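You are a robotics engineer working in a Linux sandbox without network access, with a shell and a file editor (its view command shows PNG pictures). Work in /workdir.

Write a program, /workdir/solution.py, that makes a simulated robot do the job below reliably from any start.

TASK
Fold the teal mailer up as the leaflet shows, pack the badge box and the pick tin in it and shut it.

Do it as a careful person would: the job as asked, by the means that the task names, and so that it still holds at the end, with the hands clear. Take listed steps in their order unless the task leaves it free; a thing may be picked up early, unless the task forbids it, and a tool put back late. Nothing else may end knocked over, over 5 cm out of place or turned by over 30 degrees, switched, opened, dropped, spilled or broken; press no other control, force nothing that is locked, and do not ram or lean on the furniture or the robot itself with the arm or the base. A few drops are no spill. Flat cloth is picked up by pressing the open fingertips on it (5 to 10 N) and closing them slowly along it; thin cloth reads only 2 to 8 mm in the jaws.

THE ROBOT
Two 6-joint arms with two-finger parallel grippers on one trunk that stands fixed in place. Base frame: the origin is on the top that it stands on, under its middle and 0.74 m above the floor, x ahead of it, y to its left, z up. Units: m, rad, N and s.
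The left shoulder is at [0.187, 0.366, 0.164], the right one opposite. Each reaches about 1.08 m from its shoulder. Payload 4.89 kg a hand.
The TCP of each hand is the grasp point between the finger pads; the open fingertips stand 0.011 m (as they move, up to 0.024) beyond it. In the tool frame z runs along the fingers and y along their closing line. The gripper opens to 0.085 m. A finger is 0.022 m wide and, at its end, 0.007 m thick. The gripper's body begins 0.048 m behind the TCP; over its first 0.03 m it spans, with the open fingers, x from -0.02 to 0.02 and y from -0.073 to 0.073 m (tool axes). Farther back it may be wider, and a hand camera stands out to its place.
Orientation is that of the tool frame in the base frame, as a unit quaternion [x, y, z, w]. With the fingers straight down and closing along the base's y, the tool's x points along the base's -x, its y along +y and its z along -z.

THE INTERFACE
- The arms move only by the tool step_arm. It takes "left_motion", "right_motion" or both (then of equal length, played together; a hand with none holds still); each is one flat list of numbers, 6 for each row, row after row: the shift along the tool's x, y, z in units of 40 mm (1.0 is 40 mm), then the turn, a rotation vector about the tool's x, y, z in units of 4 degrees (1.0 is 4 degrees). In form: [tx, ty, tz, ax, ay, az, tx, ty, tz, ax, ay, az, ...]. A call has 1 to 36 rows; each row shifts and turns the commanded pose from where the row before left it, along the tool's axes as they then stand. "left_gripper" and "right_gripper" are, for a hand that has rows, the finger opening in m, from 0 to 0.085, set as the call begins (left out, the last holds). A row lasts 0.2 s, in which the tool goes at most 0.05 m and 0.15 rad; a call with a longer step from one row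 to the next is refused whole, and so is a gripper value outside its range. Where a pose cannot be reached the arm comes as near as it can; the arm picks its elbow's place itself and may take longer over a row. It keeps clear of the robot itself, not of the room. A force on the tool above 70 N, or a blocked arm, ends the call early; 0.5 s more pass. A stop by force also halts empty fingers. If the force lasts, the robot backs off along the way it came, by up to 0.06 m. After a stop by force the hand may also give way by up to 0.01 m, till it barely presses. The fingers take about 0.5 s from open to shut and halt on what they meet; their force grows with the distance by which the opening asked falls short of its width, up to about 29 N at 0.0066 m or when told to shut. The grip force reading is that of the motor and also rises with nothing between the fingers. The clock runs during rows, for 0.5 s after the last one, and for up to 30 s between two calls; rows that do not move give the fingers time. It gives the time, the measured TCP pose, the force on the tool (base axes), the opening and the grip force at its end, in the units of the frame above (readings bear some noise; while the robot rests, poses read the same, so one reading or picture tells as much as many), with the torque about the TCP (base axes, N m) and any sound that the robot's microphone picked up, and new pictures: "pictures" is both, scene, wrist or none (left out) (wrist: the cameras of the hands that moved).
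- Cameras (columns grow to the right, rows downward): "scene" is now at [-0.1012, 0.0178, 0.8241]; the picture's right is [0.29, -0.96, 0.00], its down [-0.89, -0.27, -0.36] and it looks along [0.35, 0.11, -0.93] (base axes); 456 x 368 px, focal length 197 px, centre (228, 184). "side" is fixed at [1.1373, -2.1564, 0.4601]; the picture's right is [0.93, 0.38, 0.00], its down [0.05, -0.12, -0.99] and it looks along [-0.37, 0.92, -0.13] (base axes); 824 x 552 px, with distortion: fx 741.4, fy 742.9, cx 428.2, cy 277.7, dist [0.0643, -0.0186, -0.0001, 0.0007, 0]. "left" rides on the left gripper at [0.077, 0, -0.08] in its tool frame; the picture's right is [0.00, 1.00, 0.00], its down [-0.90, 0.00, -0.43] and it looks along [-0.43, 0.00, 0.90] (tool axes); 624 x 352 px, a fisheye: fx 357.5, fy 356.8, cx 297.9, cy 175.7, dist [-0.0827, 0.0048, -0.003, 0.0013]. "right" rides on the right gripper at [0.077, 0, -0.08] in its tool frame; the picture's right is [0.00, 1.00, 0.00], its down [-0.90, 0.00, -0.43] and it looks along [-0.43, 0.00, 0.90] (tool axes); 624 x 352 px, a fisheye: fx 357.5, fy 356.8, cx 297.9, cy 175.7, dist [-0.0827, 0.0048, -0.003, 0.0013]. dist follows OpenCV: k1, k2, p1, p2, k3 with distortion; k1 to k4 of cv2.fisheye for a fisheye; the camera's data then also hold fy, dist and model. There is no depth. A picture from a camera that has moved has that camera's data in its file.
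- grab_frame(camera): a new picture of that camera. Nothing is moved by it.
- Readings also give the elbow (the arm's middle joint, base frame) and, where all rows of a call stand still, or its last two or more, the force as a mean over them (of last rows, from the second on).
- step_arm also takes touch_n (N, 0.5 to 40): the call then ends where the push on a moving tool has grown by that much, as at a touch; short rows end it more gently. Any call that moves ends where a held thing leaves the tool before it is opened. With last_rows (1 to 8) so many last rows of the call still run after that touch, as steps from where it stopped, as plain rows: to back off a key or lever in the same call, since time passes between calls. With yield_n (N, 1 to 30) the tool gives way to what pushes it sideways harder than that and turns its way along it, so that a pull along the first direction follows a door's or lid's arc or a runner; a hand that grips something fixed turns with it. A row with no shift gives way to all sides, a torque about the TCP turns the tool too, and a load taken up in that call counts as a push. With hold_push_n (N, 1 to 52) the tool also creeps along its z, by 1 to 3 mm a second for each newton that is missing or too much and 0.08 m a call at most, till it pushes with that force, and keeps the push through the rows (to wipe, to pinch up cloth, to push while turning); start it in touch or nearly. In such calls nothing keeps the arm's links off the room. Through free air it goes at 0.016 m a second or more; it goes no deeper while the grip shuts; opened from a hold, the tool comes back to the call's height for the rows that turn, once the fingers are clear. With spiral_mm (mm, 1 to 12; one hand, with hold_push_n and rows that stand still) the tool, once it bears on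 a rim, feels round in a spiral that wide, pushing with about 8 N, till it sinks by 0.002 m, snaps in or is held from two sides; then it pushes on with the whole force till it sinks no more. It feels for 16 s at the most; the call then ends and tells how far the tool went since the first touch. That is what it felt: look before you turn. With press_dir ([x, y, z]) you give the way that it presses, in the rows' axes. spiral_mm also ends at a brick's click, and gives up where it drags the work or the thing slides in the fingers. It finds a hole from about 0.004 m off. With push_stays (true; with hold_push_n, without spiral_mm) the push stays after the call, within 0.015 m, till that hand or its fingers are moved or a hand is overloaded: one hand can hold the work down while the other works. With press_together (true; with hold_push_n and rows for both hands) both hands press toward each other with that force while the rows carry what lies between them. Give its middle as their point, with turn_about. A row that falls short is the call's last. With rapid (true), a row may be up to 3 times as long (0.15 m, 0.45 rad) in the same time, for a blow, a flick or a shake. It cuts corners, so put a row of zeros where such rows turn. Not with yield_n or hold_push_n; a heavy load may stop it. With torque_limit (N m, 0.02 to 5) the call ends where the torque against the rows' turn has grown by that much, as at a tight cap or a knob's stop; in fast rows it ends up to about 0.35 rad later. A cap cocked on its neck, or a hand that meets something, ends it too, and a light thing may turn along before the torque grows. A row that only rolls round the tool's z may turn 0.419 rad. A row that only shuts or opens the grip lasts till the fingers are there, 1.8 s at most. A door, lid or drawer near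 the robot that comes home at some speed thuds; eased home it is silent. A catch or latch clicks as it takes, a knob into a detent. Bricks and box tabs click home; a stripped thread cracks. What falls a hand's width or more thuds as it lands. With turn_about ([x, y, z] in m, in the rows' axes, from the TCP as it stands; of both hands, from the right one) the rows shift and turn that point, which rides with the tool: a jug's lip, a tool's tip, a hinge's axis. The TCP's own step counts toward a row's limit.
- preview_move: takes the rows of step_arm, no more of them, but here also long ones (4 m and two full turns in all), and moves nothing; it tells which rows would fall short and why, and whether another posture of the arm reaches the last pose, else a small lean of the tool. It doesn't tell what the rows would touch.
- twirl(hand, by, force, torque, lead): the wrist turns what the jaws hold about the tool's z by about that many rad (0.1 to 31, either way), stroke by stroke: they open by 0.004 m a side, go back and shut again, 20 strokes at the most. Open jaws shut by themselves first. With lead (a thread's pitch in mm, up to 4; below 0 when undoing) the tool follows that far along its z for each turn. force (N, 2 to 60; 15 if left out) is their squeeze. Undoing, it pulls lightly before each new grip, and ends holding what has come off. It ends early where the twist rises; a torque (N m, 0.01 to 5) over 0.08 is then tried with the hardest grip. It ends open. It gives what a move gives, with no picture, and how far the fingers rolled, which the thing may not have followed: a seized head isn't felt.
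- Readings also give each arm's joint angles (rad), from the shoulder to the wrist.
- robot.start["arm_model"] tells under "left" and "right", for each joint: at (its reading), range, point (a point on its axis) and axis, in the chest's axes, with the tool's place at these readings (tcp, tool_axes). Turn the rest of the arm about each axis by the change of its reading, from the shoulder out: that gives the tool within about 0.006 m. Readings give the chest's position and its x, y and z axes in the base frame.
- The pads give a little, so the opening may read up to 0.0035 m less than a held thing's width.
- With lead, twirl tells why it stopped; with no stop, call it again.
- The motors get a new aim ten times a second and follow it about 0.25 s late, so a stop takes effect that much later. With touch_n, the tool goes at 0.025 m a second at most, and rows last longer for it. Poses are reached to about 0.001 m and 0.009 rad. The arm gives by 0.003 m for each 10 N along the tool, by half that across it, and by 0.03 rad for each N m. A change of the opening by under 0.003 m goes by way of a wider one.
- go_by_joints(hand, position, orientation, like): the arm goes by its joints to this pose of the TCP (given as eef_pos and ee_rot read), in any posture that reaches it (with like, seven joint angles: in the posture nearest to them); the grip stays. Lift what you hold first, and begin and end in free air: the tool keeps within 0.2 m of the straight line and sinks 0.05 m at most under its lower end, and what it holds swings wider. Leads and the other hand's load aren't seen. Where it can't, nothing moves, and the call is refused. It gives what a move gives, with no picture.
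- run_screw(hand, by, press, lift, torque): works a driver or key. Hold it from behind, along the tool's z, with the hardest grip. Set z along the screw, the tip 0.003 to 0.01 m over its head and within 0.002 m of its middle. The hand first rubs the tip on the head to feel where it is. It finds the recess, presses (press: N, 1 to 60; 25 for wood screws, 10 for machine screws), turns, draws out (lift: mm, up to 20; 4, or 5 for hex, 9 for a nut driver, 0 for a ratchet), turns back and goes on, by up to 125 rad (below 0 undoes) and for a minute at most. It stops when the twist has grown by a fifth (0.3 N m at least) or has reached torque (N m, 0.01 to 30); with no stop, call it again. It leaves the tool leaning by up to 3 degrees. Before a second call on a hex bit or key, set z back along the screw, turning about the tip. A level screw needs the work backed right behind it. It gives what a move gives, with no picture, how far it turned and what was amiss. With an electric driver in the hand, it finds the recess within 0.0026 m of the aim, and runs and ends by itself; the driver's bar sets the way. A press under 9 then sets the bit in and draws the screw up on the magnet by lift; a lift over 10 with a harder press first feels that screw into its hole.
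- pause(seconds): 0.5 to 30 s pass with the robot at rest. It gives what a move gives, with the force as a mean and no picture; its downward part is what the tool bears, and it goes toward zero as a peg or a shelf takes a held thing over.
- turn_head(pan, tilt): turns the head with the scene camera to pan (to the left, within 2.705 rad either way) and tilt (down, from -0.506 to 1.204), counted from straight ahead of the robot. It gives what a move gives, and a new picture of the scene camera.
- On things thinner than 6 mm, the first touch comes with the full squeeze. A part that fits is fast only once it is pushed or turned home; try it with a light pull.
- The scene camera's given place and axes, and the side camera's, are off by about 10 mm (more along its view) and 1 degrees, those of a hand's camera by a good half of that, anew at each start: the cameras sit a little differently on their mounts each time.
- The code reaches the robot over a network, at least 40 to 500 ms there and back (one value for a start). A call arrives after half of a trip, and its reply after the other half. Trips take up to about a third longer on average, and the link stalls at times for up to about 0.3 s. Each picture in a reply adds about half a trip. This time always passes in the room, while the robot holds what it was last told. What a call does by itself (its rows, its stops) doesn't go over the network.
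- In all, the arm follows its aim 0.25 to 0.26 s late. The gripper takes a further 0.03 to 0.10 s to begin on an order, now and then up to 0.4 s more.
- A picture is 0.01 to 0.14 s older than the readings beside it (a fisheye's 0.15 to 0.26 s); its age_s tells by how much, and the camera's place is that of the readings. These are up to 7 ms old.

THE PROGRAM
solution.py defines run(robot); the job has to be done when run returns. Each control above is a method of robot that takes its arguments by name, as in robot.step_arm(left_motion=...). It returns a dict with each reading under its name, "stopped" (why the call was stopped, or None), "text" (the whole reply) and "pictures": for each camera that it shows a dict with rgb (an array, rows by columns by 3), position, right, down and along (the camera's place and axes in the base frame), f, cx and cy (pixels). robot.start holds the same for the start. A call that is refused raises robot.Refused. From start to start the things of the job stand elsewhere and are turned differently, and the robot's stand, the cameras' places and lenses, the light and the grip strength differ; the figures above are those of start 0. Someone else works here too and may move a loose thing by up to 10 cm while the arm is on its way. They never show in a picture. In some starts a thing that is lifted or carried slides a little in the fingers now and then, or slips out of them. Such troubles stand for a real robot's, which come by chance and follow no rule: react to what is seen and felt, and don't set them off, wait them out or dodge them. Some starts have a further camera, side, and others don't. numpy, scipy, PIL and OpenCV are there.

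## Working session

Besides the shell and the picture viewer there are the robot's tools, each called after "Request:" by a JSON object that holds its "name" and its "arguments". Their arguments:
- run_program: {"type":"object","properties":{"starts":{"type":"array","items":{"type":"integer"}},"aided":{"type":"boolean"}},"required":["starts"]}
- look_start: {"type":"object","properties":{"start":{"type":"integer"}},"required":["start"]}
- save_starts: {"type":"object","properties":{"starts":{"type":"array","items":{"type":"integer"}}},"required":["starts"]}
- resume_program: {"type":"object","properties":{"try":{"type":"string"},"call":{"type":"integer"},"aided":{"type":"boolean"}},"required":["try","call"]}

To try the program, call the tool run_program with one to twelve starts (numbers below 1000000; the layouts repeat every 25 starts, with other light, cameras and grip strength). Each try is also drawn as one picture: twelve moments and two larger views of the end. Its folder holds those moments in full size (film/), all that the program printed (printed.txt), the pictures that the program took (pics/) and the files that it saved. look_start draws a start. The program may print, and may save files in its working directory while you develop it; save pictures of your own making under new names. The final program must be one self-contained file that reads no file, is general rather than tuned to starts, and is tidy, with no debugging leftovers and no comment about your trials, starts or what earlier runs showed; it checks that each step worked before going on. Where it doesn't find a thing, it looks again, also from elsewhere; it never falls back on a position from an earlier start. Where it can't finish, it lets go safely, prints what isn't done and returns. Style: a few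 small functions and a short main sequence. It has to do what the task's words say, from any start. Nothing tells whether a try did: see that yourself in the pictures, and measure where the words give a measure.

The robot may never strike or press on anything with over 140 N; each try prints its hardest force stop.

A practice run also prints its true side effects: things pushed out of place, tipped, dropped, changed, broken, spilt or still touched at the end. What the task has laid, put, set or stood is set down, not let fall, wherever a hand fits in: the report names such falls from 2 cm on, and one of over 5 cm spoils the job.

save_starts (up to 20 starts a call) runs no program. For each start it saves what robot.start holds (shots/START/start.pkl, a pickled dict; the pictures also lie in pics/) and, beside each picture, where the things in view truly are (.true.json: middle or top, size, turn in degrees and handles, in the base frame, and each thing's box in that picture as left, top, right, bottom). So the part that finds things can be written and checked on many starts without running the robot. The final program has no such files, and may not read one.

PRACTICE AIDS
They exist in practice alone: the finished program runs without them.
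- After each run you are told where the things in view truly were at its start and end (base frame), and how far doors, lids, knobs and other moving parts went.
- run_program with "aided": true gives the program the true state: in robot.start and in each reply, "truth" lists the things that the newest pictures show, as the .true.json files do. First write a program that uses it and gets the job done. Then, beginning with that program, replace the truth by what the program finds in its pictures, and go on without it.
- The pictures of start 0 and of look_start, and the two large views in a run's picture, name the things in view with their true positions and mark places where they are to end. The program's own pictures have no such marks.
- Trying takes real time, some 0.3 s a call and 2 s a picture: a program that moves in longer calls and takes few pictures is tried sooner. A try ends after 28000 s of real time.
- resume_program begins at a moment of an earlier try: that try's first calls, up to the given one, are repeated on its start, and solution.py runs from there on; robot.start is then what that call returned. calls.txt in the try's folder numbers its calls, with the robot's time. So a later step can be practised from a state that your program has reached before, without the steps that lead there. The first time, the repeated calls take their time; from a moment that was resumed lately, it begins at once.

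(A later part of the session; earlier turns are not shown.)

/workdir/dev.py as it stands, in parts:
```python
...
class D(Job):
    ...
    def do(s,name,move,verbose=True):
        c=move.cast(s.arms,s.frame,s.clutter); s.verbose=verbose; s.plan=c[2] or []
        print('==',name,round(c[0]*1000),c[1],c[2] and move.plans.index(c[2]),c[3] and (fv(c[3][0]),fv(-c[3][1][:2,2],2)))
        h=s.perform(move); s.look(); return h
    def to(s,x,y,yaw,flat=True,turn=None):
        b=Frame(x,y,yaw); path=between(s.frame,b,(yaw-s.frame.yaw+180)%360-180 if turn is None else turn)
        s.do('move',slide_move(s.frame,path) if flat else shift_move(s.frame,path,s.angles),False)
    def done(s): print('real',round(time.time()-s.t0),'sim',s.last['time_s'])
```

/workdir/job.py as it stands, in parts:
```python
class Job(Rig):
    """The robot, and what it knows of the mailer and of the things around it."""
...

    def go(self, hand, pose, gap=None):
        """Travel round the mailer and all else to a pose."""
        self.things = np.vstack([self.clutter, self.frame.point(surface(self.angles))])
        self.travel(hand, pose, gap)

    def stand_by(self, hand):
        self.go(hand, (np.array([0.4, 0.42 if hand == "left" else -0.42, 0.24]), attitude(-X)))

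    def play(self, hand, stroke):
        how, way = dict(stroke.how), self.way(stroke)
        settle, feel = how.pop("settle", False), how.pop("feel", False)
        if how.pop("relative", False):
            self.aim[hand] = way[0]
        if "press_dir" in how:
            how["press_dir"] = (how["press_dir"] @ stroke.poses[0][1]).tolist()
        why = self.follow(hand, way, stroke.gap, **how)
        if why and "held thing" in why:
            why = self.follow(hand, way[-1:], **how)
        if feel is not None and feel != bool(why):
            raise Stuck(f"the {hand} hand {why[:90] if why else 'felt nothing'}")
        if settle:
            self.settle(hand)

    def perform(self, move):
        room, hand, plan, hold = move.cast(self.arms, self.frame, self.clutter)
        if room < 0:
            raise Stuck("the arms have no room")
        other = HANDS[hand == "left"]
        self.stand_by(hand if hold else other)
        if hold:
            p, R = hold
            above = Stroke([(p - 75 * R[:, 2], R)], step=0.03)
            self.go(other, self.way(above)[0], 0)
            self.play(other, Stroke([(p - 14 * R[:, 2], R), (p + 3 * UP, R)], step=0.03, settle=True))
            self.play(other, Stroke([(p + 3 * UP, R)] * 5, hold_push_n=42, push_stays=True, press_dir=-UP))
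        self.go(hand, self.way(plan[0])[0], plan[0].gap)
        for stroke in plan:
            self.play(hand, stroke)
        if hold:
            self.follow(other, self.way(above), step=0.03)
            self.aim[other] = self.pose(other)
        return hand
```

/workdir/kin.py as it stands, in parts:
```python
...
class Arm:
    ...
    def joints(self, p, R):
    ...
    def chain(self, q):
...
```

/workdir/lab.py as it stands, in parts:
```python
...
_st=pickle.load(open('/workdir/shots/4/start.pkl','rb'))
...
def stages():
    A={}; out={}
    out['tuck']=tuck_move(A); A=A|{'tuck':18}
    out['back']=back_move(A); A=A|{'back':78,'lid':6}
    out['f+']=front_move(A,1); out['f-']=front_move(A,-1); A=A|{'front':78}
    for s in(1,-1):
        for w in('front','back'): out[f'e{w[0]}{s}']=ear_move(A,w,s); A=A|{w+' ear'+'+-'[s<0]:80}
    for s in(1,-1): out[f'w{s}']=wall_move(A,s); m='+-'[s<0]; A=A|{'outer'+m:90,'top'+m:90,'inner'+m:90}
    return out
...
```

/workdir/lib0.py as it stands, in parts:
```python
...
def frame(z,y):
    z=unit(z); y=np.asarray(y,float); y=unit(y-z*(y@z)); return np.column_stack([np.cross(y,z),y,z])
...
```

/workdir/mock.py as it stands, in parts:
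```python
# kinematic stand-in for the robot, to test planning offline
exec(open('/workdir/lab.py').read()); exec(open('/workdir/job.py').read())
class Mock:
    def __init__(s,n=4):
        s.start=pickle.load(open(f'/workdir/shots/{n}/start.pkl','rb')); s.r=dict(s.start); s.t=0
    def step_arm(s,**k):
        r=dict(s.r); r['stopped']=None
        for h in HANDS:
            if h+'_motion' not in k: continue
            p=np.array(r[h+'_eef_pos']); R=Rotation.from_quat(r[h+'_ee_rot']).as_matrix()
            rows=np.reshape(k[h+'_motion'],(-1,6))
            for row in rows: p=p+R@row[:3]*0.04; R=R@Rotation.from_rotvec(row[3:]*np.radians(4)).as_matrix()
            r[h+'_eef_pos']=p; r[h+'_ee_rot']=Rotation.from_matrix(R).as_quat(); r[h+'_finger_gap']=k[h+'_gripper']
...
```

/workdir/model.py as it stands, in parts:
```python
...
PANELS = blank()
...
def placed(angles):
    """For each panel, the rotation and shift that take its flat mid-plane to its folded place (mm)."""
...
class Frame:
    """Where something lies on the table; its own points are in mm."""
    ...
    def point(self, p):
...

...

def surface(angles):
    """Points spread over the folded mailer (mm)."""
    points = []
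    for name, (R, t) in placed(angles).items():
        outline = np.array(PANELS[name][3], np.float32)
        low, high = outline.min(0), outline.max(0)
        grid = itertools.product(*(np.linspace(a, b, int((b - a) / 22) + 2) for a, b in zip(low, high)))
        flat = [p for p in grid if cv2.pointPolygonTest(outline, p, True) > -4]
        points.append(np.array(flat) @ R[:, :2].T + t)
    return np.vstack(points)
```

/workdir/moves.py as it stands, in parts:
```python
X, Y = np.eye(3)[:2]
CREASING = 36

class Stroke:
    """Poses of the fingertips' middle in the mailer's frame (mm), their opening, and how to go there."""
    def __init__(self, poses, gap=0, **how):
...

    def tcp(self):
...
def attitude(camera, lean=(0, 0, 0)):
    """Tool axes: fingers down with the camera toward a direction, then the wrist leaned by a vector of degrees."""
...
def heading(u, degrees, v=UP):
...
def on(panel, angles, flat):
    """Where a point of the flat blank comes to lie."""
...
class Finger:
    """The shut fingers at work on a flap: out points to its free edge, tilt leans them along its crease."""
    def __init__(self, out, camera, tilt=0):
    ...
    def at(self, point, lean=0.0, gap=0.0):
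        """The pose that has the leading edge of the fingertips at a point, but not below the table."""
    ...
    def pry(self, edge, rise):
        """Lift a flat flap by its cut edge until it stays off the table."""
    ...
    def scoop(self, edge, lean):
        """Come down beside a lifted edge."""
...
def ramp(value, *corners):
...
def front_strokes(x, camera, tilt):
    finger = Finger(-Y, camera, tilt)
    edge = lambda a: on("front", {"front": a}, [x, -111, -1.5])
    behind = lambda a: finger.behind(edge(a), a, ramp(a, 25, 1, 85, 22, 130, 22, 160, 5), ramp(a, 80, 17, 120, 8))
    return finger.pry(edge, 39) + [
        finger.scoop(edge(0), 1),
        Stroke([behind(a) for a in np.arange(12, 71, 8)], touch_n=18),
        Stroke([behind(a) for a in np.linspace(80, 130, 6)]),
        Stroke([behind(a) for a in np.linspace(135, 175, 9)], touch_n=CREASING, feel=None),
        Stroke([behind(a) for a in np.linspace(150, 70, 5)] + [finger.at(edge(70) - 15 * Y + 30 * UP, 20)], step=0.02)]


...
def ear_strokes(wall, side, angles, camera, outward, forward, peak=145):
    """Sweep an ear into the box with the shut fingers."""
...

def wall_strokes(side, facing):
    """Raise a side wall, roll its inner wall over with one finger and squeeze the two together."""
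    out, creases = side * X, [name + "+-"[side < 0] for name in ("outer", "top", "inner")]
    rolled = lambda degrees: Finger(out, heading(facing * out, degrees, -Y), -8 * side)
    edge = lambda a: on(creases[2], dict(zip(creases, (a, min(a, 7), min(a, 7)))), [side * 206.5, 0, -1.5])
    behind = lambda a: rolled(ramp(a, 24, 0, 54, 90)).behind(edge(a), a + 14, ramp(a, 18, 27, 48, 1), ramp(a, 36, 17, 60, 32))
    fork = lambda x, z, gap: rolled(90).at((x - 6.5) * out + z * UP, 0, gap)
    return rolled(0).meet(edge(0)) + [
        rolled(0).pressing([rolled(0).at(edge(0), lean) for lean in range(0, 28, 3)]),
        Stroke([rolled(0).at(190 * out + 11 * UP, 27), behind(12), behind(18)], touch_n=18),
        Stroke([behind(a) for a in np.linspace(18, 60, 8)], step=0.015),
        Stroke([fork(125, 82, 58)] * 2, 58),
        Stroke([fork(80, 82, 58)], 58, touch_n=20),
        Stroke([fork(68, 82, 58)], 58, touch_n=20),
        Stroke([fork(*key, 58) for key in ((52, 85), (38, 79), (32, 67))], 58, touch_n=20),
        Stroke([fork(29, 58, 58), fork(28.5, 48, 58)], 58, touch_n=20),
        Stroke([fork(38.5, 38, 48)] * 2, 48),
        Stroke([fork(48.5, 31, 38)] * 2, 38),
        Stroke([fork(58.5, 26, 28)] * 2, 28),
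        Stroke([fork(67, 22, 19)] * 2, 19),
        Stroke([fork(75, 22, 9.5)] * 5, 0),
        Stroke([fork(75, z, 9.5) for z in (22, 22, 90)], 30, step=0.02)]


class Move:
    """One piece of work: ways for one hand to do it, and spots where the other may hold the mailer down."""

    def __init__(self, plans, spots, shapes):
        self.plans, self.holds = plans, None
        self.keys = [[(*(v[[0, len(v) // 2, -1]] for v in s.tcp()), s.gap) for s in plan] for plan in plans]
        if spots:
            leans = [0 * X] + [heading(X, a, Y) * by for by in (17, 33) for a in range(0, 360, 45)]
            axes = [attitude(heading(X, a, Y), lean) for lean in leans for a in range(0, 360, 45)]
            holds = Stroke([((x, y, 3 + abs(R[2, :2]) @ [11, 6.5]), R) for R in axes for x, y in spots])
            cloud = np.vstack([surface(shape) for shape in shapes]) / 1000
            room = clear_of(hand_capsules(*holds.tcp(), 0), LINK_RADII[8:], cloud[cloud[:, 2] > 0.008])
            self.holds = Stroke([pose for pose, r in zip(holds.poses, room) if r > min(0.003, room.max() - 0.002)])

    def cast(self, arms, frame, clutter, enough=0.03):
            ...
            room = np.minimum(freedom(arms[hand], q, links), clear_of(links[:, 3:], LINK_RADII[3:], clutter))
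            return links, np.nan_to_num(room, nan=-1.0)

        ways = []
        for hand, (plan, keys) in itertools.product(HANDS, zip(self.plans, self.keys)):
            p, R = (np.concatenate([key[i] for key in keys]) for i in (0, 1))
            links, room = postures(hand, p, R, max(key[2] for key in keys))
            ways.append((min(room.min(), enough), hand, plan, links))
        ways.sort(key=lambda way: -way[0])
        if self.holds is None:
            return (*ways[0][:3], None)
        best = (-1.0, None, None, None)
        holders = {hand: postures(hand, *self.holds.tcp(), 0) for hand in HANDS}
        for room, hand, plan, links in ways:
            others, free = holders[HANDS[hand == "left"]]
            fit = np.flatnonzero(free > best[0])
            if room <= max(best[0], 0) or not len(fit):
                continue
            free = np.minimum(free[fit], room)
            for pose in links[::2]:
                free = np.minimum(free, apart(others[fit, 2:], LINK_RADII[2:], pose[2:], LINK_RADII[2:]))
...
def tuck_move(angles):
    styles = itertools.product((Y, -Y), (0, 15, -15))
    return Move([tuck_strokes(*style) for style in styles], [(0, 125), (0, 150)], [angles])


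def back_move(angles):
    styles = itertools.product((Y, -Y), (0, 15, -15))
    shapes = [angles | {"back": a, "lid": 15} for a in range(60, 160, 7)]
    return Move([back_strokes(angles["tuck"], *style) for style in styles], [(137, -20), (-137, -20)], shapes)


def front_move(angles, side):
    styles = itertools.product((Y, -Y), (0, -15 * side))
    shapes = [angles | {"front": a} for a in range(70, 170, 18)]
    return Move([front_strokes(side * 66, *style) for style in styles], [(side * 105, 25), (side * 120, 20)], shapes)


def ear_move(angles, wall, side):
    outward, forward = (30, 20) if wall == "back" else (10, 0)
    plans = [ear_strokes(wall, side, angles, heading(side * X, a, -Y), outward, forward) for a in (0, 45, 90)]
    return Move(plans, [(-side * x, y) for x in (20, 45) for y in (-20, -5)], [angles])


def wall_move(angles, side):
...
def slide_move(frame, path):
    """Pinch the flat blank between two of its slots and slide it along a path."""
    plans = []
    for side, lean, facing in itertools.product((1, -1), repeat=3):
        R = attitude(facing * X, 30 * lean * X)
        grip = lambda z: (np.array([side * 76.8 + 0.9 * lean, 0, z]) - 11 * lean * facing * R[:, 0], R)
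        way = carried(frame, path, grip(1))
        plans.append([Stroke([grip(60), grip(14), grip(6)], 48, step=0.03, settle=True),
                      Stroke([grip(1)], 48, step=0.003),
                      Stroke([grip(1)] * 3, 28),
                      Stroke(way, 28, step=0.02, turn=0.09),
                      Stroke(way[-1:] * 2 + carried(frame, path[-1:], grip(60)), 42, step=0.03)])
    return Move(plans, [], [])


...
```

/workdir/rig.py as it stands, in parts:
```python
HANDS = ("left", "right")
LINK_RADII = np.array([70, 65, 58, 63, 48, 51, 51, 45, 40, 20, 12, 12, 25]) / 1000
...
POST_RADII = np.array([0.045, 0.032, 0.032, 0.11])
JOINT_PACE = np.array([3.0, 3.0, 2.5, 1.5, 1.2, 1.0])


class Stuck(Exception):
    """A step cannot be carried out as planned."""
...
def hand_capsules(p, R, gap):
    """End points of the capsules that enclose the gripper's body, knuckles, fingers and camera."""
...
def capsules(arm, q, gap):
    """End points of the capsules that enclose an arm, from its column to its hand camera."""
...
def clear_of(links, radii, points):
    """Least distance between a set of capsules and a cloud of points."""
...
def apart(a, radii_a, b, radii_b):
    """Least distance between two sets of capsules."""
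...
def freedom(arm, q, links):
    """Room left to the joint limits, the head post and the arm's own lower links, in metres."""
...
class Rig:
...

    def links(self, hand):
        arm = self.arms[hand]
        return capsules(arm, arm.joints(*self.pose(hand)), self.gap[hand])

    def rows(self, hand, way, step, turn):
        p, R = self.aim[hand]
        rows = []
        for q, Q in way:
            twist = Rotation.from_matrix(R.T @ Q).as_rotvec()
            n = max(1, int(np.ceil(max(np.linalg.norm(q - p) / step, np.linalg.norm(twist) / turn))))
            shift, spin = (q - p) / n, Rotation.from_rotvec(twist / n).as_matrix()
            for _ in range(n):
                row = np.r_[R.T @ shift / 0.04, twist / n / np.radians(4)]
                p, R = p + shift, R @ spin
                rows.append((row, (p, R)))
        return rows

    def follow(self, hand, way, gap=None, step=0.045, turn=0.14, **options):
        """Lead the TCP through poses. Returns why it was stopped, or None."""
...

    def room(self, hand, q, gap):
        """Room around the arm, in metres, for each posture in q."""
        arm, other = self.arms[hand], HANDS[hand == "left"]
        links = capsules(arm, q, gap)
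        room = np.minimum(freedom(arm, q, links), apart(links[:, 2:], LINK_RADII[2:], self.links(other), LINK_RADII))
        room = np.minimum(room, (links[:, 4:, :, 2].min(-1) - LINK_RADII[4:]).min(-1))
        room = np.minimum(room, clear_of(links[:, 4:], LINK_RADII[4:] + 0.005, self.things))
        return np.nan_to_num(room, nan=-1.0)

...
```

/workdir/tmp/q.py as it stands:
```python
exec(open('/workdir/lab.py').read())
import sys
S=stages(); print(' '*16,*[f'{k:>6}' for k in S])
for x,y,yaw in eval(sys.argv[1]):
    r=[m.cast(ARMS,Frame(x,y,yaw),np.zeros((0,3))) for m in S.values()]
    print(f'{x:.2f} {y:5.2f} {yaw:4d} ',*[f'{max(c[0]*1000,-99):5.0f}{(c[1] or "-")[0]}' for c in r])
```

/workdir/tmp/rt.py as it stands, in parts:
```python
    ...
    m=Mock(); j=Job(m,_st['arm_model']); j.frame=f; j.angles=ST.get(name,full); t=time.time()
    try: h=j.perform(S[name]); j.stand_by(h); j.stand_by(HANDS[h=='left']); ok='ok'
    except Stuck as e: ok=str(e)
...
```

```bash
cd /workdir; python3 - <<'E'
s=open('rig.py').read()
i=s.index('    def links(self'); j=s.index('    def rows(self')
s=s[:i]+s[j:]
old=s[s.index('    def room(self'):]
new='''    def room(self, hand, q, gap, others):
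        """Room around the arm, in metres, for each posture in q."""
        arm = self.arms[hand]
        links = capsules(arm, q, gap)
        room = np.minimum(freedom(arm, q, links), apart(links[:, 2:], LINK_RADII[2:], others, LINK_RADII))
        room = np.minimum(room, (links[:, 4:, :, 2].min(-1) - LINK_RADII[4:]).min(-1))
        room = np.minimum(room, clear_of(links[:, 4:], LINK_RADII[4:] + 0.005, self.things))
        return np.nan_to_num(room, nan=-1.0)

    def route(self, hand, poses, gap, others):
        """Postures of a clear way between two poses, found by growing a tree of ways from each; or None."""
        arm = self.arms[hand]
        ends = np.array([arm.joints(*pose) for pose in poses])
        tight = self.room(hand, ends, gap, others)
        if not np.isfinite(ends).all() or tight[1] < -0.012:
            return None
        length = lambda a, b: np.linalg.norm((b - a) * JOINT_PACE, axis=-1)
        line = lambda a, b: np.linspace(a, b, int(length(a, b) / 0.07) + 2)[1:]

        def clear(a, b):
            q = line(a, b)
            need = np.minimum(0.02, (tight + 0.02 * length(q[:, None], ends)).min(1) - 0.003)
            return all((self.room(hand, q[i::6], gap, others) >= need[i::6]).all() for i in range(min(6, len(q))))

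        trees, lifts = [[[q]] for q in ends], (0, 0.05, 0.11, 0.2)
        for i in range(500):
            side, (p, R) = i % 2, poses[i % 2]
            if i < 2 * len(lifts):
                way, q = trees[side][0], arm.joints(p + UP * lifts[i // 2], R)
            else:
                way = trees[side][self.random.integers(len(trees[side]))]
                pull = (ends[1 - side] - way[-1]) * self.random.uniform(0, 0.5)
                q = way[-1] + self.random.uniform(0.1, 1) * (pull + self.random.normal(0, 1, 6) * JOINT_SPREAD)
            if not np.isfinite(q).all() or not clear(way[-1], q):
                continue
            trees[side].append(way + [q])
            rest = min(trees[1 - side], key=lambda other: length(other[-1], q))
            if clear(q, rest[-1]):
                corners, out = (way + [q] + rest[::-1])[::1 - 2 * side], []
                while len(corners) > 1:
                    skip = next((k for k in range(len(corners) - 1, 1, -1) if clear(corners[0], corners[k])), 1)
                    out.append(line(corners[0], corners[skip]))
                    corners = corners[skip:]
                return np.vstack(out)
        return None

    def sequence(self, stops, at, seen):
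        """Moves of one arm at a time that bring both to their last stop, by way of the others if need be."""
        if all(at[hand] == len(stops[hand]) - 1 for hand in HANDS):
            return []
        for back, (hand, other) in itertools.product((1, 2, 3), (HANDS, HANDS[::-1])):
            then = at | {hand: len(stops[hand]) - back}
            if then[hand] <= at[hand] or then in seen:
                continue
            (start, gap), (goal, new_gap) = stops[hand][at[hand]], stops[hand][then[hand]]
            pose, other_gap = stops[other][at[other]]
            others = capsules(self.arms[other], self.arms[other].joints(*pose), other_gap)
            q = self.route(hand, (start, goal), max(gap, new_gap), others)
            if q is not None:
                seen.append(then)
                rest = self.sequence(stops, then, seen)
                if rest is not None:
                    return [(hand, q, goal, new_gap)] + rest
        return None

    def travel(self, hand, postures, goal, gap):
        P, R = self.arms[hand].chain(postures)
        way, (p, Q) = [], self.aim[hand]
        for i in range(len(P) - 1):
            if np.linalg.norm(P[i + 1, -1] - p) > 0.045 or np.trace(Q.T @ R[i + 1]) < 1 + 2 * np.cos(0.14):
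                p, Q = P[i, -1], R[i]
                way.append((p, Q))
        return self.follow(hand, way + [goal], gap)

    def arrange(self, goals):
        """Bring the hands through free air to their goals, each a pose and an opening; one with none goes aside."""
        for _ in range(3):
            stops = {}
            for hand, side in zip(HANDS, (1, -1)):
                now, goal = (self.aim[hand], self.gap[hand]), goals.get(hand)
                aside = [((np.multiply(p, [1, side, 1]), np.diag([-1.0, 1, -1])), now[1]) for p in ASIDE]
                stops[hand] = [now] + aside + [goal] * bool(goal)
                if np.allclose(np.vstack(now[0]), np.vstack(stops[hand][-1][0])) and now[1] == stops[hand][-1][1]:
                    stops[hand] = [now]
            moves = self.sequence(stops, dict.fromkeys(HANDS, 0), [])
            if moves is not None and not any(self.travel(*move) for move in moves):
                return
        raise Stuck("there is no clear way for the arms")
'''
s=s.replace(old,new).replace('''1.2, 1.0])
''','''1.2, 1.0])
JOINT_SPREAD = np.array([0.4, 0.25, 0.3, 0.4, 0.2, 0.6])
ASIDE = [(0.42, 0.42, 0.36), (0.4, 0.58, 0.27)]
''',1)
open('rig.py','w').write(s)
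s=open('job.py').read()
old=s[s.index('    def go(self'):s.index('    def play(self')]
s=s.replace(old,'''    def go(self, goals):
        """Take the hands round the mailer and all else to their goals."""
        self.things = np.vstack([self.clutter, self.frame.point(surface(self.angles))])
        self.arrange(goals)

''')
old=s[s.index('        self.stand_by(hand if'):s.index('        for stroke in plan')]
s=s.replace(old,'''        goals = {hand: (self.way(plan[0])[0], plan[0].gap)}
        if hold:
            p, R = hold
            above = Stroke([(p - 75 * R[:, 2], R)], step=0.03)
            goals[other] = (self.way(above)[0], 0)
        self.go(goals)
        if hold:
            self.play(other, Stroke([(p - 14 * R[:, 2], R), (p + 3 * UP, R)], step=0.03, settle=True))
            self.play(other, Stroke([(p + 3 * UP, R)] * 5, hold_push_n=42, push_stays=True, press_dir=-UP))
''')
open('job.py','w').write(s)
s=open('model.py').read()
s=s.replace('''def surface(angles):
    """Points spread over the folded mailer (mm)."""
    points = []
    for name, (R, t) in placed(angles).items():
''','''def surface(angles, names=PANELS):
    """Points spread over panels of the folded mailer (mm)."""
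    points, places = [], placed(angles)
    for name in names:
        R, t = places[name]
''')
open('model.py','w').write(s)
E
cat > tmp/e.py <<'E'
exec(open('/workdir/lab.py').read())
A={'tuck':18,'back':76,'lid':6,'front':76}
import itertools
def dense(angles,names):
    pts=[];pl=placed(angles)
    for n in names:
        o=np.array(PANELS[n][3],float); R,t=pl[n]
        for a,b in zip(o,np.roll(o,1,0)): pts+=list(np.linspace(a,b,12)@R[:,:2].T+t)
    return np.vstack([pts,surface(angles,names)])/1000
for B in(70,76,85):
  A['back']=B;cl=dense(A,['lid','tuck','wing+','back'])
  for cam in(-45,0,45,90):
    row=[]
    for out,fw in((30,20),(40,20),(50,20),(40,30)):
        P=ear_strokes('back',1,A,heading(X,cam,-Y),out,fw)
        C=np.concatenate([hand_capsules(*s.tcp(),0) for s in P])
        row.append([round(1000*clear_of(C[:,i:i+1],LINK_RADII[8+i:9+i],cl).min()) for i in(0,1,2,3,4)])
    print(B,cam,row)
E
python3 tmp/e.py
```

```text
70 -45 [[5, -2, 0, 22, 24], [21, 14, 13, 29, 24], [35, 29, 25, 29, 25], [21, 14, 13, 30, 44]]
70 0 [[6, 14, 21, 21, 62], [22, 27, 29, 30, 76], [36, 30, 28, 31, 76], [22, 28, 31, 30, 79]]
70 45 [[4, 5, 22, 6, 57], [21, 16, 29, 13, 74], [35, 27, 29, 22, 88], [21, 16, 30, 13, 74]]
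70 90 [[5, -17, 22, -8, 46], [21, -6, 31, -5, 63], [35, 11, 30, 8, 77], [21, -6, 32, -5, 63]]
76 -45 [[5, -3, -1, 23, 12], [22, 13, 12, 29, 13], [36, 22, 24, 29, 15], [22, 13, 13, 30, 33]]
76 0 [[6, 14, 17, 22, 61], [22, 21, 23, 30, 68], [37, 20, 25, 31, 69], [22, 28, 30, 30, 79]]
76 45 [[5, -1, 24, 1, 54], [22, 11, 29, 8, 72], [36, 23, 28, 19, 87], [22, 11, 30, 8, 72]]
76 90 [[5, -18, 24, -10, 40], [22, -4, 31, 0, 59], [36, 12, 30, 11, 74], [22, -4, 32, 0, 59]]
85 -45 [[10, -6, -3, 27, -5], [25, 3, 6, 27, -1], [31, 11, 15, 27, 3], [25, 9, 11, 29, 16]]
85 0 [[10, 4, 8, 20, 53], [25, 6, 11, 30, 54], [33, 5, 12, 30, 54], [25, 20, 22, 31, 71]]
85 45 [[10, -10, 22, -9, 53], [25, 4, 21, 4, 71], [33, 16, 21, 18, 76], [25, 4, 29, 4, 71]]
85 90 [[10, -14, 29, -10, 34], [25, 3, 29, 4, 53], [33, 18, 29, 17, 69], [25, 3, 31, 4, 53]]
```

```bash
cd /workdir; python3 - <<'E'
s=open('moves.py').read()
s=s.replace('''    outward, forward = (30, 20) if wall == "back" else (10, 0)
    plans = [ear_strokes(wall, side, angles, heading(side * X, a, -Y), outward, forward) for a in (0, 45, 90)]''','''    lean, cameras = ((40, 28), (-30, 0, 45)) if wall == "back" else ((10, 0), (-45, 0, 45, 90))
    plans = [ear_strokes(wall, side, angles, heading(side * X, a, -Y), *lean) for a in cameras]''')
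open('moves.py','w').write(s)
s=open('tmp/rt.py').read()
s=s.replace("j.stand_by(h); j.stand_by(HANDS[h=='left']);","j.go({});").replace('<240','<150')
open('tmp/rt.py','w').write(s)
E
python3 tmp/q.py '[(0.30,0.05,71),(0.28,0,90)]'; OMP_NUM_THREADS=1 python3 tmp/rt.py
```

```text
                   tuck   back     f+     f-    ef1    eb1   ef-1   eb-1     w1    w-1
0.30  0.05   71     30l    30l    30r    27l    30l    28l    30r   -99-   -99-   -99-
0.28  0.00   90    -99-   -99-    27r    27l    30l   -99-    30r   -99-    28l    23r
eb-1 [0.321 0.092] 146 30 there is no clear way for the arms 0.7 0
eb-1 [0.357 0.116] 139 30 ok 3.1 29
eb-1 [ 0.228 -0.034] 136 30 there is no clear way for the arms 0.9 0
eb-1 [0.304 0.032] 136 30 there is no clear way for the arms 1.1 0
eb-1 [0.293 0.026] 139 30 there is no clear way for the arms 1.1 0
eb-1 [0.389 0.071] 125 30 there is no clear way for the arms 0.7 0
eb-1 [0.37  0.086] 143 30 there is no clear way for the arms 0.6 0
eb-1 [0.361 0.035] 150 30 there is no clear way for the arms 0.6 0
eb-1 [0.219 0.079] 142 30 there is no clear way for the arms 0.5 0
eb-1 [0.297 0.093] 129 30 ok 3.0 29
eb-1 [0.36  0.143] 147 30 ok 3.0 30
tuck [0.203 0.146] 101 28 ok 3.4 39
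eb-1 [0.245 0.041] 143 30 there is no clear way for the arms 0.7 0
eb-1 [ 0.241 -0.013] 142 30 there is no clear way for the arms 1.2 0
tuck [ 0.361 -0.098] 122 16 ok 4.1 39
eb-1 [ 0.259 -0.029] 129 30 there is no clear way for the arms 1.2 0
671
```

```bash
cd /workdir; cat > tmp/rt2.py <<'E'
exec(open('/workdir/mock.py').read())
S=stages()
full={'tuck':18,'back':78,'front':78}
def parts(s,hand,q,gap,o):
    arm = s.arms[hand]
    links = capsules(arm, q, gap)
    return np.array([freedom(arm, q, links), apart(links[:, 2:], LINK_RADII[2:], o, LINK_RADII),(links[:, 4:, :, 2].min(-1) - LINK_RADII[4:]).min(-1)]+[clear_of(links[:, i:i+1], LINK_RADII[i:i+1] + 0.005, s.things) for i in range(4,13)]).T*1000
class J(Job):
    def route(s,h,poses,gap,o):
        r=Job.route(s,h,poses,gap,o)
        if r is None and not hasattr(s,'p'):
            s.p=1; a=s.arms[h]; q=np.array([a.joints(*p) for p in poses])
            print(h,poses[1][0]); print(np.c_[np.degrees(q),parts(s,h,q,gap,o)].round())
        return r
for name,p in(('eb-1',(.321,.092,146)),('eb-1',(.297,.093,129))):
    f=Frame(*p); m=Mock(); j=J(m,_st['arm_model']); j.frame=f; j.angles=full; print('##',name,p)
    try: h=j.perform(S[name])
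    except Stuck as e: pass
E
OMP_NUM_THREADS=1 python3 tmp/rt2.py;  python3 tmp/q.py '[(0.30,0.0,y) for y in (60,80,100,110,120,130)]'
```

```text
## eb-1 (0.321, 0.092, 146)
right [0.292 0.136 0.101]
[[  3.  10.  93. 103.  90.   3. 140.  17. 233. 459. 373. 373. 372. 334. 313. 351. 293. 310.]
 [ 61.  25.  99. 122. 107.  96. 121. -13.  84.  72.  68.  83.  69.  58.  25.  31.  21.  81.]]
## eb-1 (0.297, 0.093, 129)
                   tuck   back     f+     f-    ef1    eb1   ef-1   eb-1     w1    w-1
0.30  0.00   60     30l    29l    30r    27l    30l    30l    30r   -99-   -99-   -99-
0.30  0.00   80    -99-   -99-    30r    27l    30l     8l    30r   -99-    28l     8r
0.30  0.00  100    -99-   -99-    27r    30l    30l   -99-    30r     8r     8l    23r
0.30  0.00  110     14r    13r    27r    30l    30l   -99-    30r    30r   -99-   -99-
0.30  0.00  120     30r    29r    27r    30l    30l   -99-    30r    30r   -99-   -99-
0.30  0.00  130     30r    30r    27r    30l    30l   -99-    30r    30l   -99-   -99-
```

```bash
cd /workdir; sed -i 's/p - 75 \* R\[:, 2\]/p - 40 * R[:, 2]/' job.py; sed -i 's/<150/<60/' tmp/rt.py; OMP_NUM_THREADS=1 python3 tmp/rt.py
cat > solution.py <<'E'
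exec(open('/workdir/dev.py').read())
def run(robot):
  x=D(robot)
  try:
    x.to(0.30,0.05,71)
    x.do('tuck',tuck_move(x.angles),False)
    x.do('back',back_move(x.angles))
    x.do('front',front_move(x.angles,1))
    for s in(1,-1):
        if s<0: x.to(0.29,0,112,False)
        for w in('front','back'): x.do(f'ear {w} {s}',ear_move(x.angles,w,s),w=='back')
    x.to(0.28,0,90,False)
    x.do('w+',wall_move(x.angles,1))
  except Stuck as e: print('STUCK',e)
  x.done()
E
```

```text
ef-1 [ 0.347 -0.142] 84 30 there is no clear way for the arms 0.4 0
ef-1 [0.243 0.085] 60 30 there is no clear way for the arms 0.4 0
ef-1 [ 0.243 -0.121] 119 30 there is no clear way for the arms 0.4 0
ef-1 [0.359 0.144] 54 30 there is no clear way for the arms 0.4 0
ef-1 [0.265 0.034] 60 30 there is no clear way for the arms 0.4 0
ef-1 [0.248 0.004] 61 30 there is no clear way for the arms 0.4 0
ef-1 [ 0.374 -0.088] 97 30 there is no clear way for the arms 0.4 0
ef-1 [ 0.287 -0.009] 135 30 there is no clear way for the arms 0.3 0
f- [ 0.265 -0.079] 34 16 ok 3.1 44
ef-1 [ 0.282 -0.071] 146 30 there is no clear way for the arms 0.3 0
ef-1 [0.34  0.078] 115 30 there is no clear way for the arms 0.4 0
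w1 [ 0.188 -0.096] 65 18 there is no clear way for the arms 0.4 0
ef-1 [ 0.383 -0.074] 57 30 there is no clear way for the arms 0.3 0
tuck [ 0.312 -0.031] 138 10 ok 7.6 45
ef-1 [0.375 0.047] 140 30 there is no clear way for the arms 0.3 0
ef-1 [ 0.19 -0.08] 97 30 there is no clear way for the arms 0.4 0
ef-1 [ 0.225 -0.059] 85 30 there is no clear way for the arms 0.3 0
ef-1 [ 0.241 -0.081] 120 30 there is no clear way for the arms 0.4 0
202
```

Request:
{"name": "run_program", "arguments": {"starts": [4], "aided": true}}

```text
start 4: the program ran to its end; ended at 264 s after 139 calls; force stops 1, the hardest at 70 N; side effects: mailer is still touched; picture: runs/035_start4/film.png
truly, at the start (base frame, m): teal mailer middle [0.301, 0.001, 0.002], turned 112.0 degrees; badge box middle [0.221, -0.269, 0.009], turned -117.0 degrees; teal mailer inside top [0.297, 0.0, 0.003], turned 112.0 degrees; pick tin middle [0.378, 0.355, 0.008], turned -39.0 degrees; teal mailer left inner wall middle [0.369, -0.163, 0.002], turned to 0.0 degrees (shut 90.0, open 0.0); teal mailer left front ear middle [0.415, -0.063, 0.002], turned to -0.0 degrees (shut 90.0, open 0.0); teal mailer left wall top middle [0.357, -0.133, 0.002], turned to 0.0 degrees (shut 90.0, open 0.0); teal mailer left outer wall middle [0.344, -0.103, 0.002], turned to -0.0 degrees (shut 90.0, open 0.0); teal mailer left back ear middle [0.266, -0.124, 0.002], turned to 0.0 degrees (shut 90.0, open 0.0); teal mailer front wall middle [0.377, 0.033, 0.002], turned to 0.0 degrees (shut 90.0, open 0.0)
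truly, at the end (base frame, m): teal mailer middle [0.293, -0.01, 0.002], turned 90.0 degrees; badge box middle [0.221, -0.269, 0.009], turned -117.0 degrees; teal mailer inside top [0.289, -0.01, 0.003], turned 90.0 degrees; pick tin middle [0.378, 0.355, 0.008], turned -39.0 degrees; teal mailer right inner wall middle [0.292, 0.168, 0.003], turned to 0.7 degrees (shut 90.0, open 0.0); teal mailer front wall middle [0.352, -0.009, 0.03], turned to 77.3 degrees (shut 90.0, open 0.0); teal mailer left front ear middle [0.331, -0.095, 0.034], turned to 75.2 degrees (shut 90.0, open 0.0); teal mailer back wall middle [0.222, -0.01, 0.024], turned to 49.8 degrees (shut 90.0, open 0.0); teal mailer right wall top middle [0.292, 0.136, 0.002], turned to 0.6 degrees (shut 90.0, open 0.0); teal mailer left outer wall middle [0.294, -0.123, 0.002], turned to 0.2 degrees (shut 90.0, open 0.0); teal mailer left back ear middle [0.223, -0.113, 0.023], turned to -1.4 degrees (shut 90.0, open 0.0); teal mailer right outer wall middle [0.293, 0.103, 0.002], turned to 0.3 degrees (shut 90.0, open 0.0); teal mailer right front ear middle [0.33, 0.077, 0.034], turned to 73.9 degrees (shut 90.0, open 0.0); teal mailer left wall top middle [0.294, -0.156, 0.002], turned to -0.4 degrees (shut 90.0, open 0.0); teal mailer right back ear middle [0.239, 0.076, 0.037], turned to 73.9 degrees (shut 90.0, open 0.0); teal mailer lid middle [0.181, -0.01, 0.093], turned to 14.5 degrees (shut 90.0, open 0.0)
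truly, parts that move: teal mailer left inner wall turns from 90 (shut) to 0 (open) degrees: 0 at the start, 0 to 1 on the way, 0.8 at the end; teal mailer left front ear turns from 90 (shut) to 0 (open) degrees: -0 at the start, -17.7 to 145.2 on the way, 75.2 at the end; teal mailer left wall top turns from 90 (shut) to 0 (open) degrees: 0 at the start, -0.6 to 0 on the way, -0.4 at the end; teal mailer left outer wall turns from 90 (shut) to 0 (open) degrees: -0 at the start, -0.2 to 0.3 on the way, 0.2 at the end; teal mailer left back ear turns from 90 (shut) to 0 (open) degrees: 0 at the start, -12 to 0.3 on the way, -1.4 at the end; teal mailer front wall turns from 90 (shut) to 0 (open) degrees: 0 at the start, 0 to 144.8 on the way, 77.3 at the end; teal mailer right outer wall turns from 90 (shut) to 0 (open) degrees: -0 at the start, -0.1 to 0.8 on the way, 0.3 at the end; teal mailer right wall top turns from 90 (shut) to 0 (open) degrees: 0 at the start, 0 to 6 on the way, 0.6 at the end
 '(-0.00 -0.00)')
M (0.303 0.049) 72.0 tuck=18 t=43
== back 30 left 0 ('(-137 -20 6)', '(-0.29 0.00)')
H r (-136 -21 5) g0 F(-5 6 42)  
0 l (0 285 3) g0 F(1 0 -0)  
1 l (1 239 86) g0 F(-0 3 1) B=12 lid=13 tuck=36 
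2 l (-0 31 37) g0 F(-0 1 2) B=129 lid=17 
3 l (0 18 32) g0 F(-1 3 7) B=142 eB+=-12 eB-=-12 (1 -7)-2/0
4 l (0 187 63) g0 F(1 1 -0) B=106 eB+=-1 eB-=-1 tuck=19 (1 -7)-2/0
M (0.310 0.048) 70.1 B=75 lid=17 tuck=19 t=73
== front 30 right 1 ('(105 25 9)', '(0.54 -0.00)')
H l (105 25 8) g0 F(-4 10 44)  
0 r (66 -128 4) g0 F(0 -0 0)  
1 r (66 -125 3) g0 F(-0 0 -1)  
2 r (67 -123 3) g0 F(0 -1 -1)  
3 r (66 -122 4) g0 F(-1 -17 1)  
4 r (66 -106 42) g0 F(-2 -8 3) F=42 (0 1)-0/1
5 r (67 -130 33) g0 F(-0 0 0) F=16 (0 1)-0/1
6 r (66 -130 5) g0 F(0 2 -0)  (0 1)-0/1
7 r (67 -83 38) g0 F(-1 -4 -1) F=67 (0 1)-0/1
8 r (66 -33 40) g0 F(-0 -2 1) F=127 
9 r (67 -22 32) g0 F(-3 -5 9) F=145 eF+=-18 eF-=-18 
10 r (66 -99 80) g0 F(0 -0 0) F=77 eF+=-5 eF-=-5 
M (0.309 0.049) 69.6 B=73 F=77 eF+=-5 eF-=-5 lid=17 tuck=19 t=113
== ear front 1 30 left 0 ('(-45 -20 7)', '(-0.21 0.21)')
M (0.308 0.049) 69.6 B=72 F=74 eF+=75 eF-=-5 lid=16 tuck=19 t=131
== ear back 1 30 left 0 ('(-45 -20 3)', '(-0.00 -0.00)')
H r (-44 -21 2) g0 F(-10 3 42)  
0 l (109 82 20) g0 F(1 0 -0)  
1 l (53 29 21) g0 F(1 -0 1) eB+=143 eF+=112 
2 l (137 5 77) g0 F(-1 1 0) eB+=74 F=72 eF+=75 
M (0.308 0.049) 69.6 B=72 eB+=74 F=72 eF+=75 eF-=-5 lid=16 tuck=19 t=148
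== move 30 left 0 None
M (0.302 0.005) 112.2 B=67 eB+=74 F=77 eF+=75 eF-=-5 lid=16 tuck=19 t=164
== ear front -1 30 right 0 ('(45 -20 6)', '(0.29 -0.00)')
M (0.302 0.005) 112.2 B=67 eB+=74 F=73 eF+=75 eF-=76 lid=16 tuck=19 t=182
== ear back -1 30 left 0 ('(45 -20 10)', '(0.39 0.39)')
H r (46 -20 7) g0 F(-9 7 40) B=43 (4 -5)-1/0
0 l (-115 84 21) g0 F(-4 1 2) B=23 (5 -5)-1/0
1 l (-55 31 21) g0 F(-1 -0 0) B=42 eF-=100 (5 -5)-1/0
2 l (-138 5 77) g0 F(0 -1 -1) eF-=76 (5 -5)-1/0
M (0.303 0.012) 111.1 B=42 eB+=74 F=72 eF+=74 eF-=75 lid=16 tuck=19 t=212
== move 30 left 0 None
M (0.294 -0.001) 90.5 B=49 eB+=74 F=78 eF+=74 eF-=75 lid=15 tuck=19 t=242
== w+ 30 left 0 ('(-25 -5 10)', '(-0.39 0.39)')
H r (-25 -5 7) g0 F(-4 7 41)  
0 l (223 1 4) g0 F(0 0 0)  
1 l (221 -1 1) g0 F(-0 -0 0)  
2 l (217 -1 2) g0 F(1 1 0)  
3 l (217 -1 2) g0 F(14 -1 -0)  
4 l (213 -1 9) g0 F(19 1 3) i+=7 t+=6 
5 l (210 -1 9) g0 F(-0 -0 1) i+=1 t+=1 (-9 1)-0/0
STUCK the left hand stopped in row 1 (right hand): the force on the tool passed its limit at 70 N (the reading
real 554 sim 264.4
```

```bash
cd /workdir; python3 - <<'E'
s=open('moves.py').read()
s=s.replace('CREASING = 36','CREASING = 12')
old=s[s.index('def wall_strokes'):s.index('class Move:')]
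new='''def wall_strokes(side, facing):
    """Raise a side wall, roll its inner wall over with one finger, squeeze the two and press them home."""
    out, creases = side * X, [name + "+-"[side < 0] for name in ("outer", "top", "inner")]
    rolled = lambda degrees, tilt=8: Finger(out, heading(facing * out, degrees, Y), -tilt * side)
    edge = lambda *a: on(creases[2], dict(zip(creases, a)), [side * 206.5, 0, -1.5])
    behind = lambda *a: rolled(ramp(a[0], 18, 0, 48, 90), ramp(a[0], 18, 8, 48, 25)).behind(edge(*a), sum(a), 1)
    fork = lambda x, z, gap, tilt=40: rolled(90, tilt).at((x - 6.5) * out + z * UP + (tilt - 25) * Y, 0, gap)
    return rolled(0).pry(lambda a: edge(0, min(15, a / 2), max(a - 15, a / 2)), 57) + [
        rolled(0).scoop(edge(0, 0, 0), 1),
        Stroke([behind(0, 0, 17), behind(1, 5, 26), behind(5, 8, 32), behind(11, 8, 33), behind(18, 8, 33)], touch_n=18),
        Stroke([behind(a, 8, 32) for a in np.linspace(18, 60, 8)], step=0.015),
        Stroke([fork(104, 92, 58, 25)] * 2, 58),
        Stroke([fork(85, 98, 58, 28), fork(62, 97, 58, 34)] + [fork(*key, 58) for key in ((48, 90), (38, 79), (32, 67))],
               58, touch_n=20),
        Stroke([fork(29, 56, 58), fork(28.5, 44, 58)], 58, touch_n=20),
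        Stroke([fork(38.5, 35, 48)] * 2, 48),
        Stroke([fork(48.5, 28, 38)] * 2, 38),
        Stroke([fork(58.5, 24, 28)] * 2, 28),
        Stroke([fork(67, 22, 19)] * 2, 19),
        Stroke([fork(74, 22, 11)] * 4, 11),
        Stroke([fork(74, 6, 11)], 11, step=0.003, touch_n=35, feel=None),
        Stroke([fork(74, z, 11) for z in (22, 22, 90)], 30, step=0.02)]


'''
s=s.replace(old,new)
old=s[s.index('    def __init__(self, plans, spots'):s.index('        ways.sort(')]
new='''    def __init__(self, plans, spots=(), angles=None, later=()):
        raised = lambda shapes: np.array([p for shape in shapes for p in surface(shape) if p[2] > 8]).reshape(-1, 3)
        self.plans, self.holds = plans, None
        self.keys = [[(*(v[[0, len(v) // 2, -1]] for v in s.tcp()), s.gap) for s in plan] for plan in plans]
        self.standing, self.swept = raised([angles or {}]), raised([(angles or {}) | a for a in ({}, *later)])
        if spots:
            leans = [0 * X] + [heading(X, a, Y) * by for by in (17, 33) for a in range(0, 360, 45)]
            axes = [attitude(heading(X, a, Y), lean) for lean in leans for a in range(0, 360, 45)]
            holds = Stroke([((x, y, 3 + abs(R[2, :2]) @ [11, 6.5]), R) for R in axes for x, y in spots])
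            room = clear_of(hand_capsules(*holds.tcp(), 0), LINK_RADII[8:], self.swept / 1000)
            self.holds = Stroke([pose for pose, r in zip(holds.poses, room) if r > min(0.006, room.max() - 0.002)])

    def cast(self, arms, frame, clutter, enough=0.03):
        """The roomiest choice for a place of the mailer: room, working hand, its strokes, the holding pose."""
        def postures(hand, p, R, gap, card):
            q = arms[hand].joints(frame.point(p * 1000), frame.R @ R)
            links = capsules(arms[hand], q, gap)
            room = np.minimum(freedom(arms[hand], q, links), clear_of(links[:, 3:], LINK_RADII[3:], clutter))
            room = np.minimum(room, clear_of(links[:, 3:8], LINK_RADII[3:8], frame.point(card[card[:, 2] > 70])))
            return links, np.nan_to_num(room, nan=-1.0)

        ways = []
        for hand, (plan, keys) in itertools.product(HANDS, zip(self.plans, self.keys)):
            p, R = (np.concatenate([key[i] for key in keys]) for i in (0, 1))
            links, room = postures(hand, p, R, max(key[2] for key in keys), self.standing)
            ways.append((min(room.min(), enough), hand, plan, links))
'''
s=s.replace(old,new)
s=s.replace("postures(hand, *self.holds.tcp(), 0) for","postures(hand, *self.holds.tcp(), 0, self.swept) for")
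s=s.replace("[(0, 125), (0, 150)], [angles])","[(0, 125), (0, 150)])")
s=s.replace('''    shapes = [angles | {"back": a, "lid": 15} for a in range(60, 160, 7)]''','''    later = [{"back": a, "lid": 18} for a in range(60, 150, 7)]''').replace("(-137, -20)], shapes)","(-137, -20)], angles, later)")
s=s.replace('''    shapes = [angles | {"front": a} for a in range(70, 170, 18)]''','''    later = [{"front": a} for a in range(73, 150, 18)]''').replace("(side * 120, 20)], shapes)","(side * 120, 20)], angles, later)")
s=s.replace("(-20, -5)], [angles])","(-20, -5)], angles)").replace("Move(plans, [], [])","Move(plans)")
s=s.replace("np.linspace(135, 175, 9)","np.linspace(135, 160, 6)")
open('moves.py','w').write(s)
s=open('lab.py').read()
s=s.replace("'back':78,'lid':6","'back':71,'lid':16").replace("'front':78","'front':74")
open('lab.py','w').write(s)
E
python3 tmp/q.py '[(0.30,0.05,71)]+[(0.30,0.0,y) for y in (0,30,60,80,90,100,110,120,130,150,180,240,270,300)]'
```

```text
                   tuck   back     f+     f-    ef1    eb1   ef-1   eb-1     w1    w-1
0.30  0.05   71     30l    30l    30r    19l    30l    27l    30r   -99-    30l    28r
0.30  0.00    0     30l    30l    30r    14l    30r    30l    30r   -99-    28r   -99-
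0.30  0.00   30      9l     1r    30r    30l    28l    30l    30r   -99-    30l    19r
0.30  0.00   60     30l    29l    30r    19l    30l    30l    30r   -99-    30l    22r
0.30  0.00   80    -99-   -99-    30r    13l    30l     6l    30r   -99-    30l    28r
0.30  0.00   90    -99-   -99-    17r    17l    30l   -99-    30r   -99-    30l    28r
0.30  0.00  100    -99-   -99-    13r    30l    30l   -99-    30r     6r    30l    28r
0.30  0.00  110     14r    13r    15r    30l    30l   -99-    30r    30r    30l    28r
0.30  0.00  120     30r    29r    19r    30l    30l   -99-    30r    30r    23l    28r
0.30  0.00  130     30r    30r    23r    30l    30l   -99-    28r    30r    19l    28r
0.30  0.00  150      9r     1l    30r    30l    30l   -99-    28r    30r    29l    28r
0.30  0.00  180     30l    30r    14r    30l    30l   -99-    30l    30l   -99-    28l
0.30  0.00  240     30l    30r    27l    30l    30r   -99-    30l    30l    11r   -99-
0.30  0.00  270     30l    30l    30l    30r    30r     1r    30l     1l    26r    26l
0.30  0.00  300     30l    30l    30r    28r    30r    30r    30l   -99-   -99-    11l
```

```bash
cd /workdir; sed -i 's/(tilt - 25) \* Y/(tilt - 25) * 2 * Y/' moves.py
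cat > solution.py <<'E'
exec(open('/workdir/dev.py').read())
def run(robot):
  x=D(robot)
  try:
    x.to(0.30,0.05,71)
    x.do('tuck',tuck_move(x.angles),False)
    m=back_move(x.angles)
    for p in m.plans: p.insert(4,Stroke(p[3].poses[-1:]*60,relative=True))
    x.do('back',m)
    m=front_move(x.angles,1)
    for p in m.plans: p[10:10]=[Stroke(p[8].poses[::-1]),Stroke(p[8].poses),Stroke(p[9].poses,touch_n=12,feel=None)]*2
    x.do('front',m)
    for s in(1,-1):
        if s<0: x.to(0.29,0,112,False)
        for w in('front','back'): x.do(f'ear {w} {s}',ear_move(x.angles,w,s),False)
    x.do('w+',wall_move(x.angles,1))
  except Stuck as e: print('STUCK',e)
  x.done()
E
```

```text
(no output)
```

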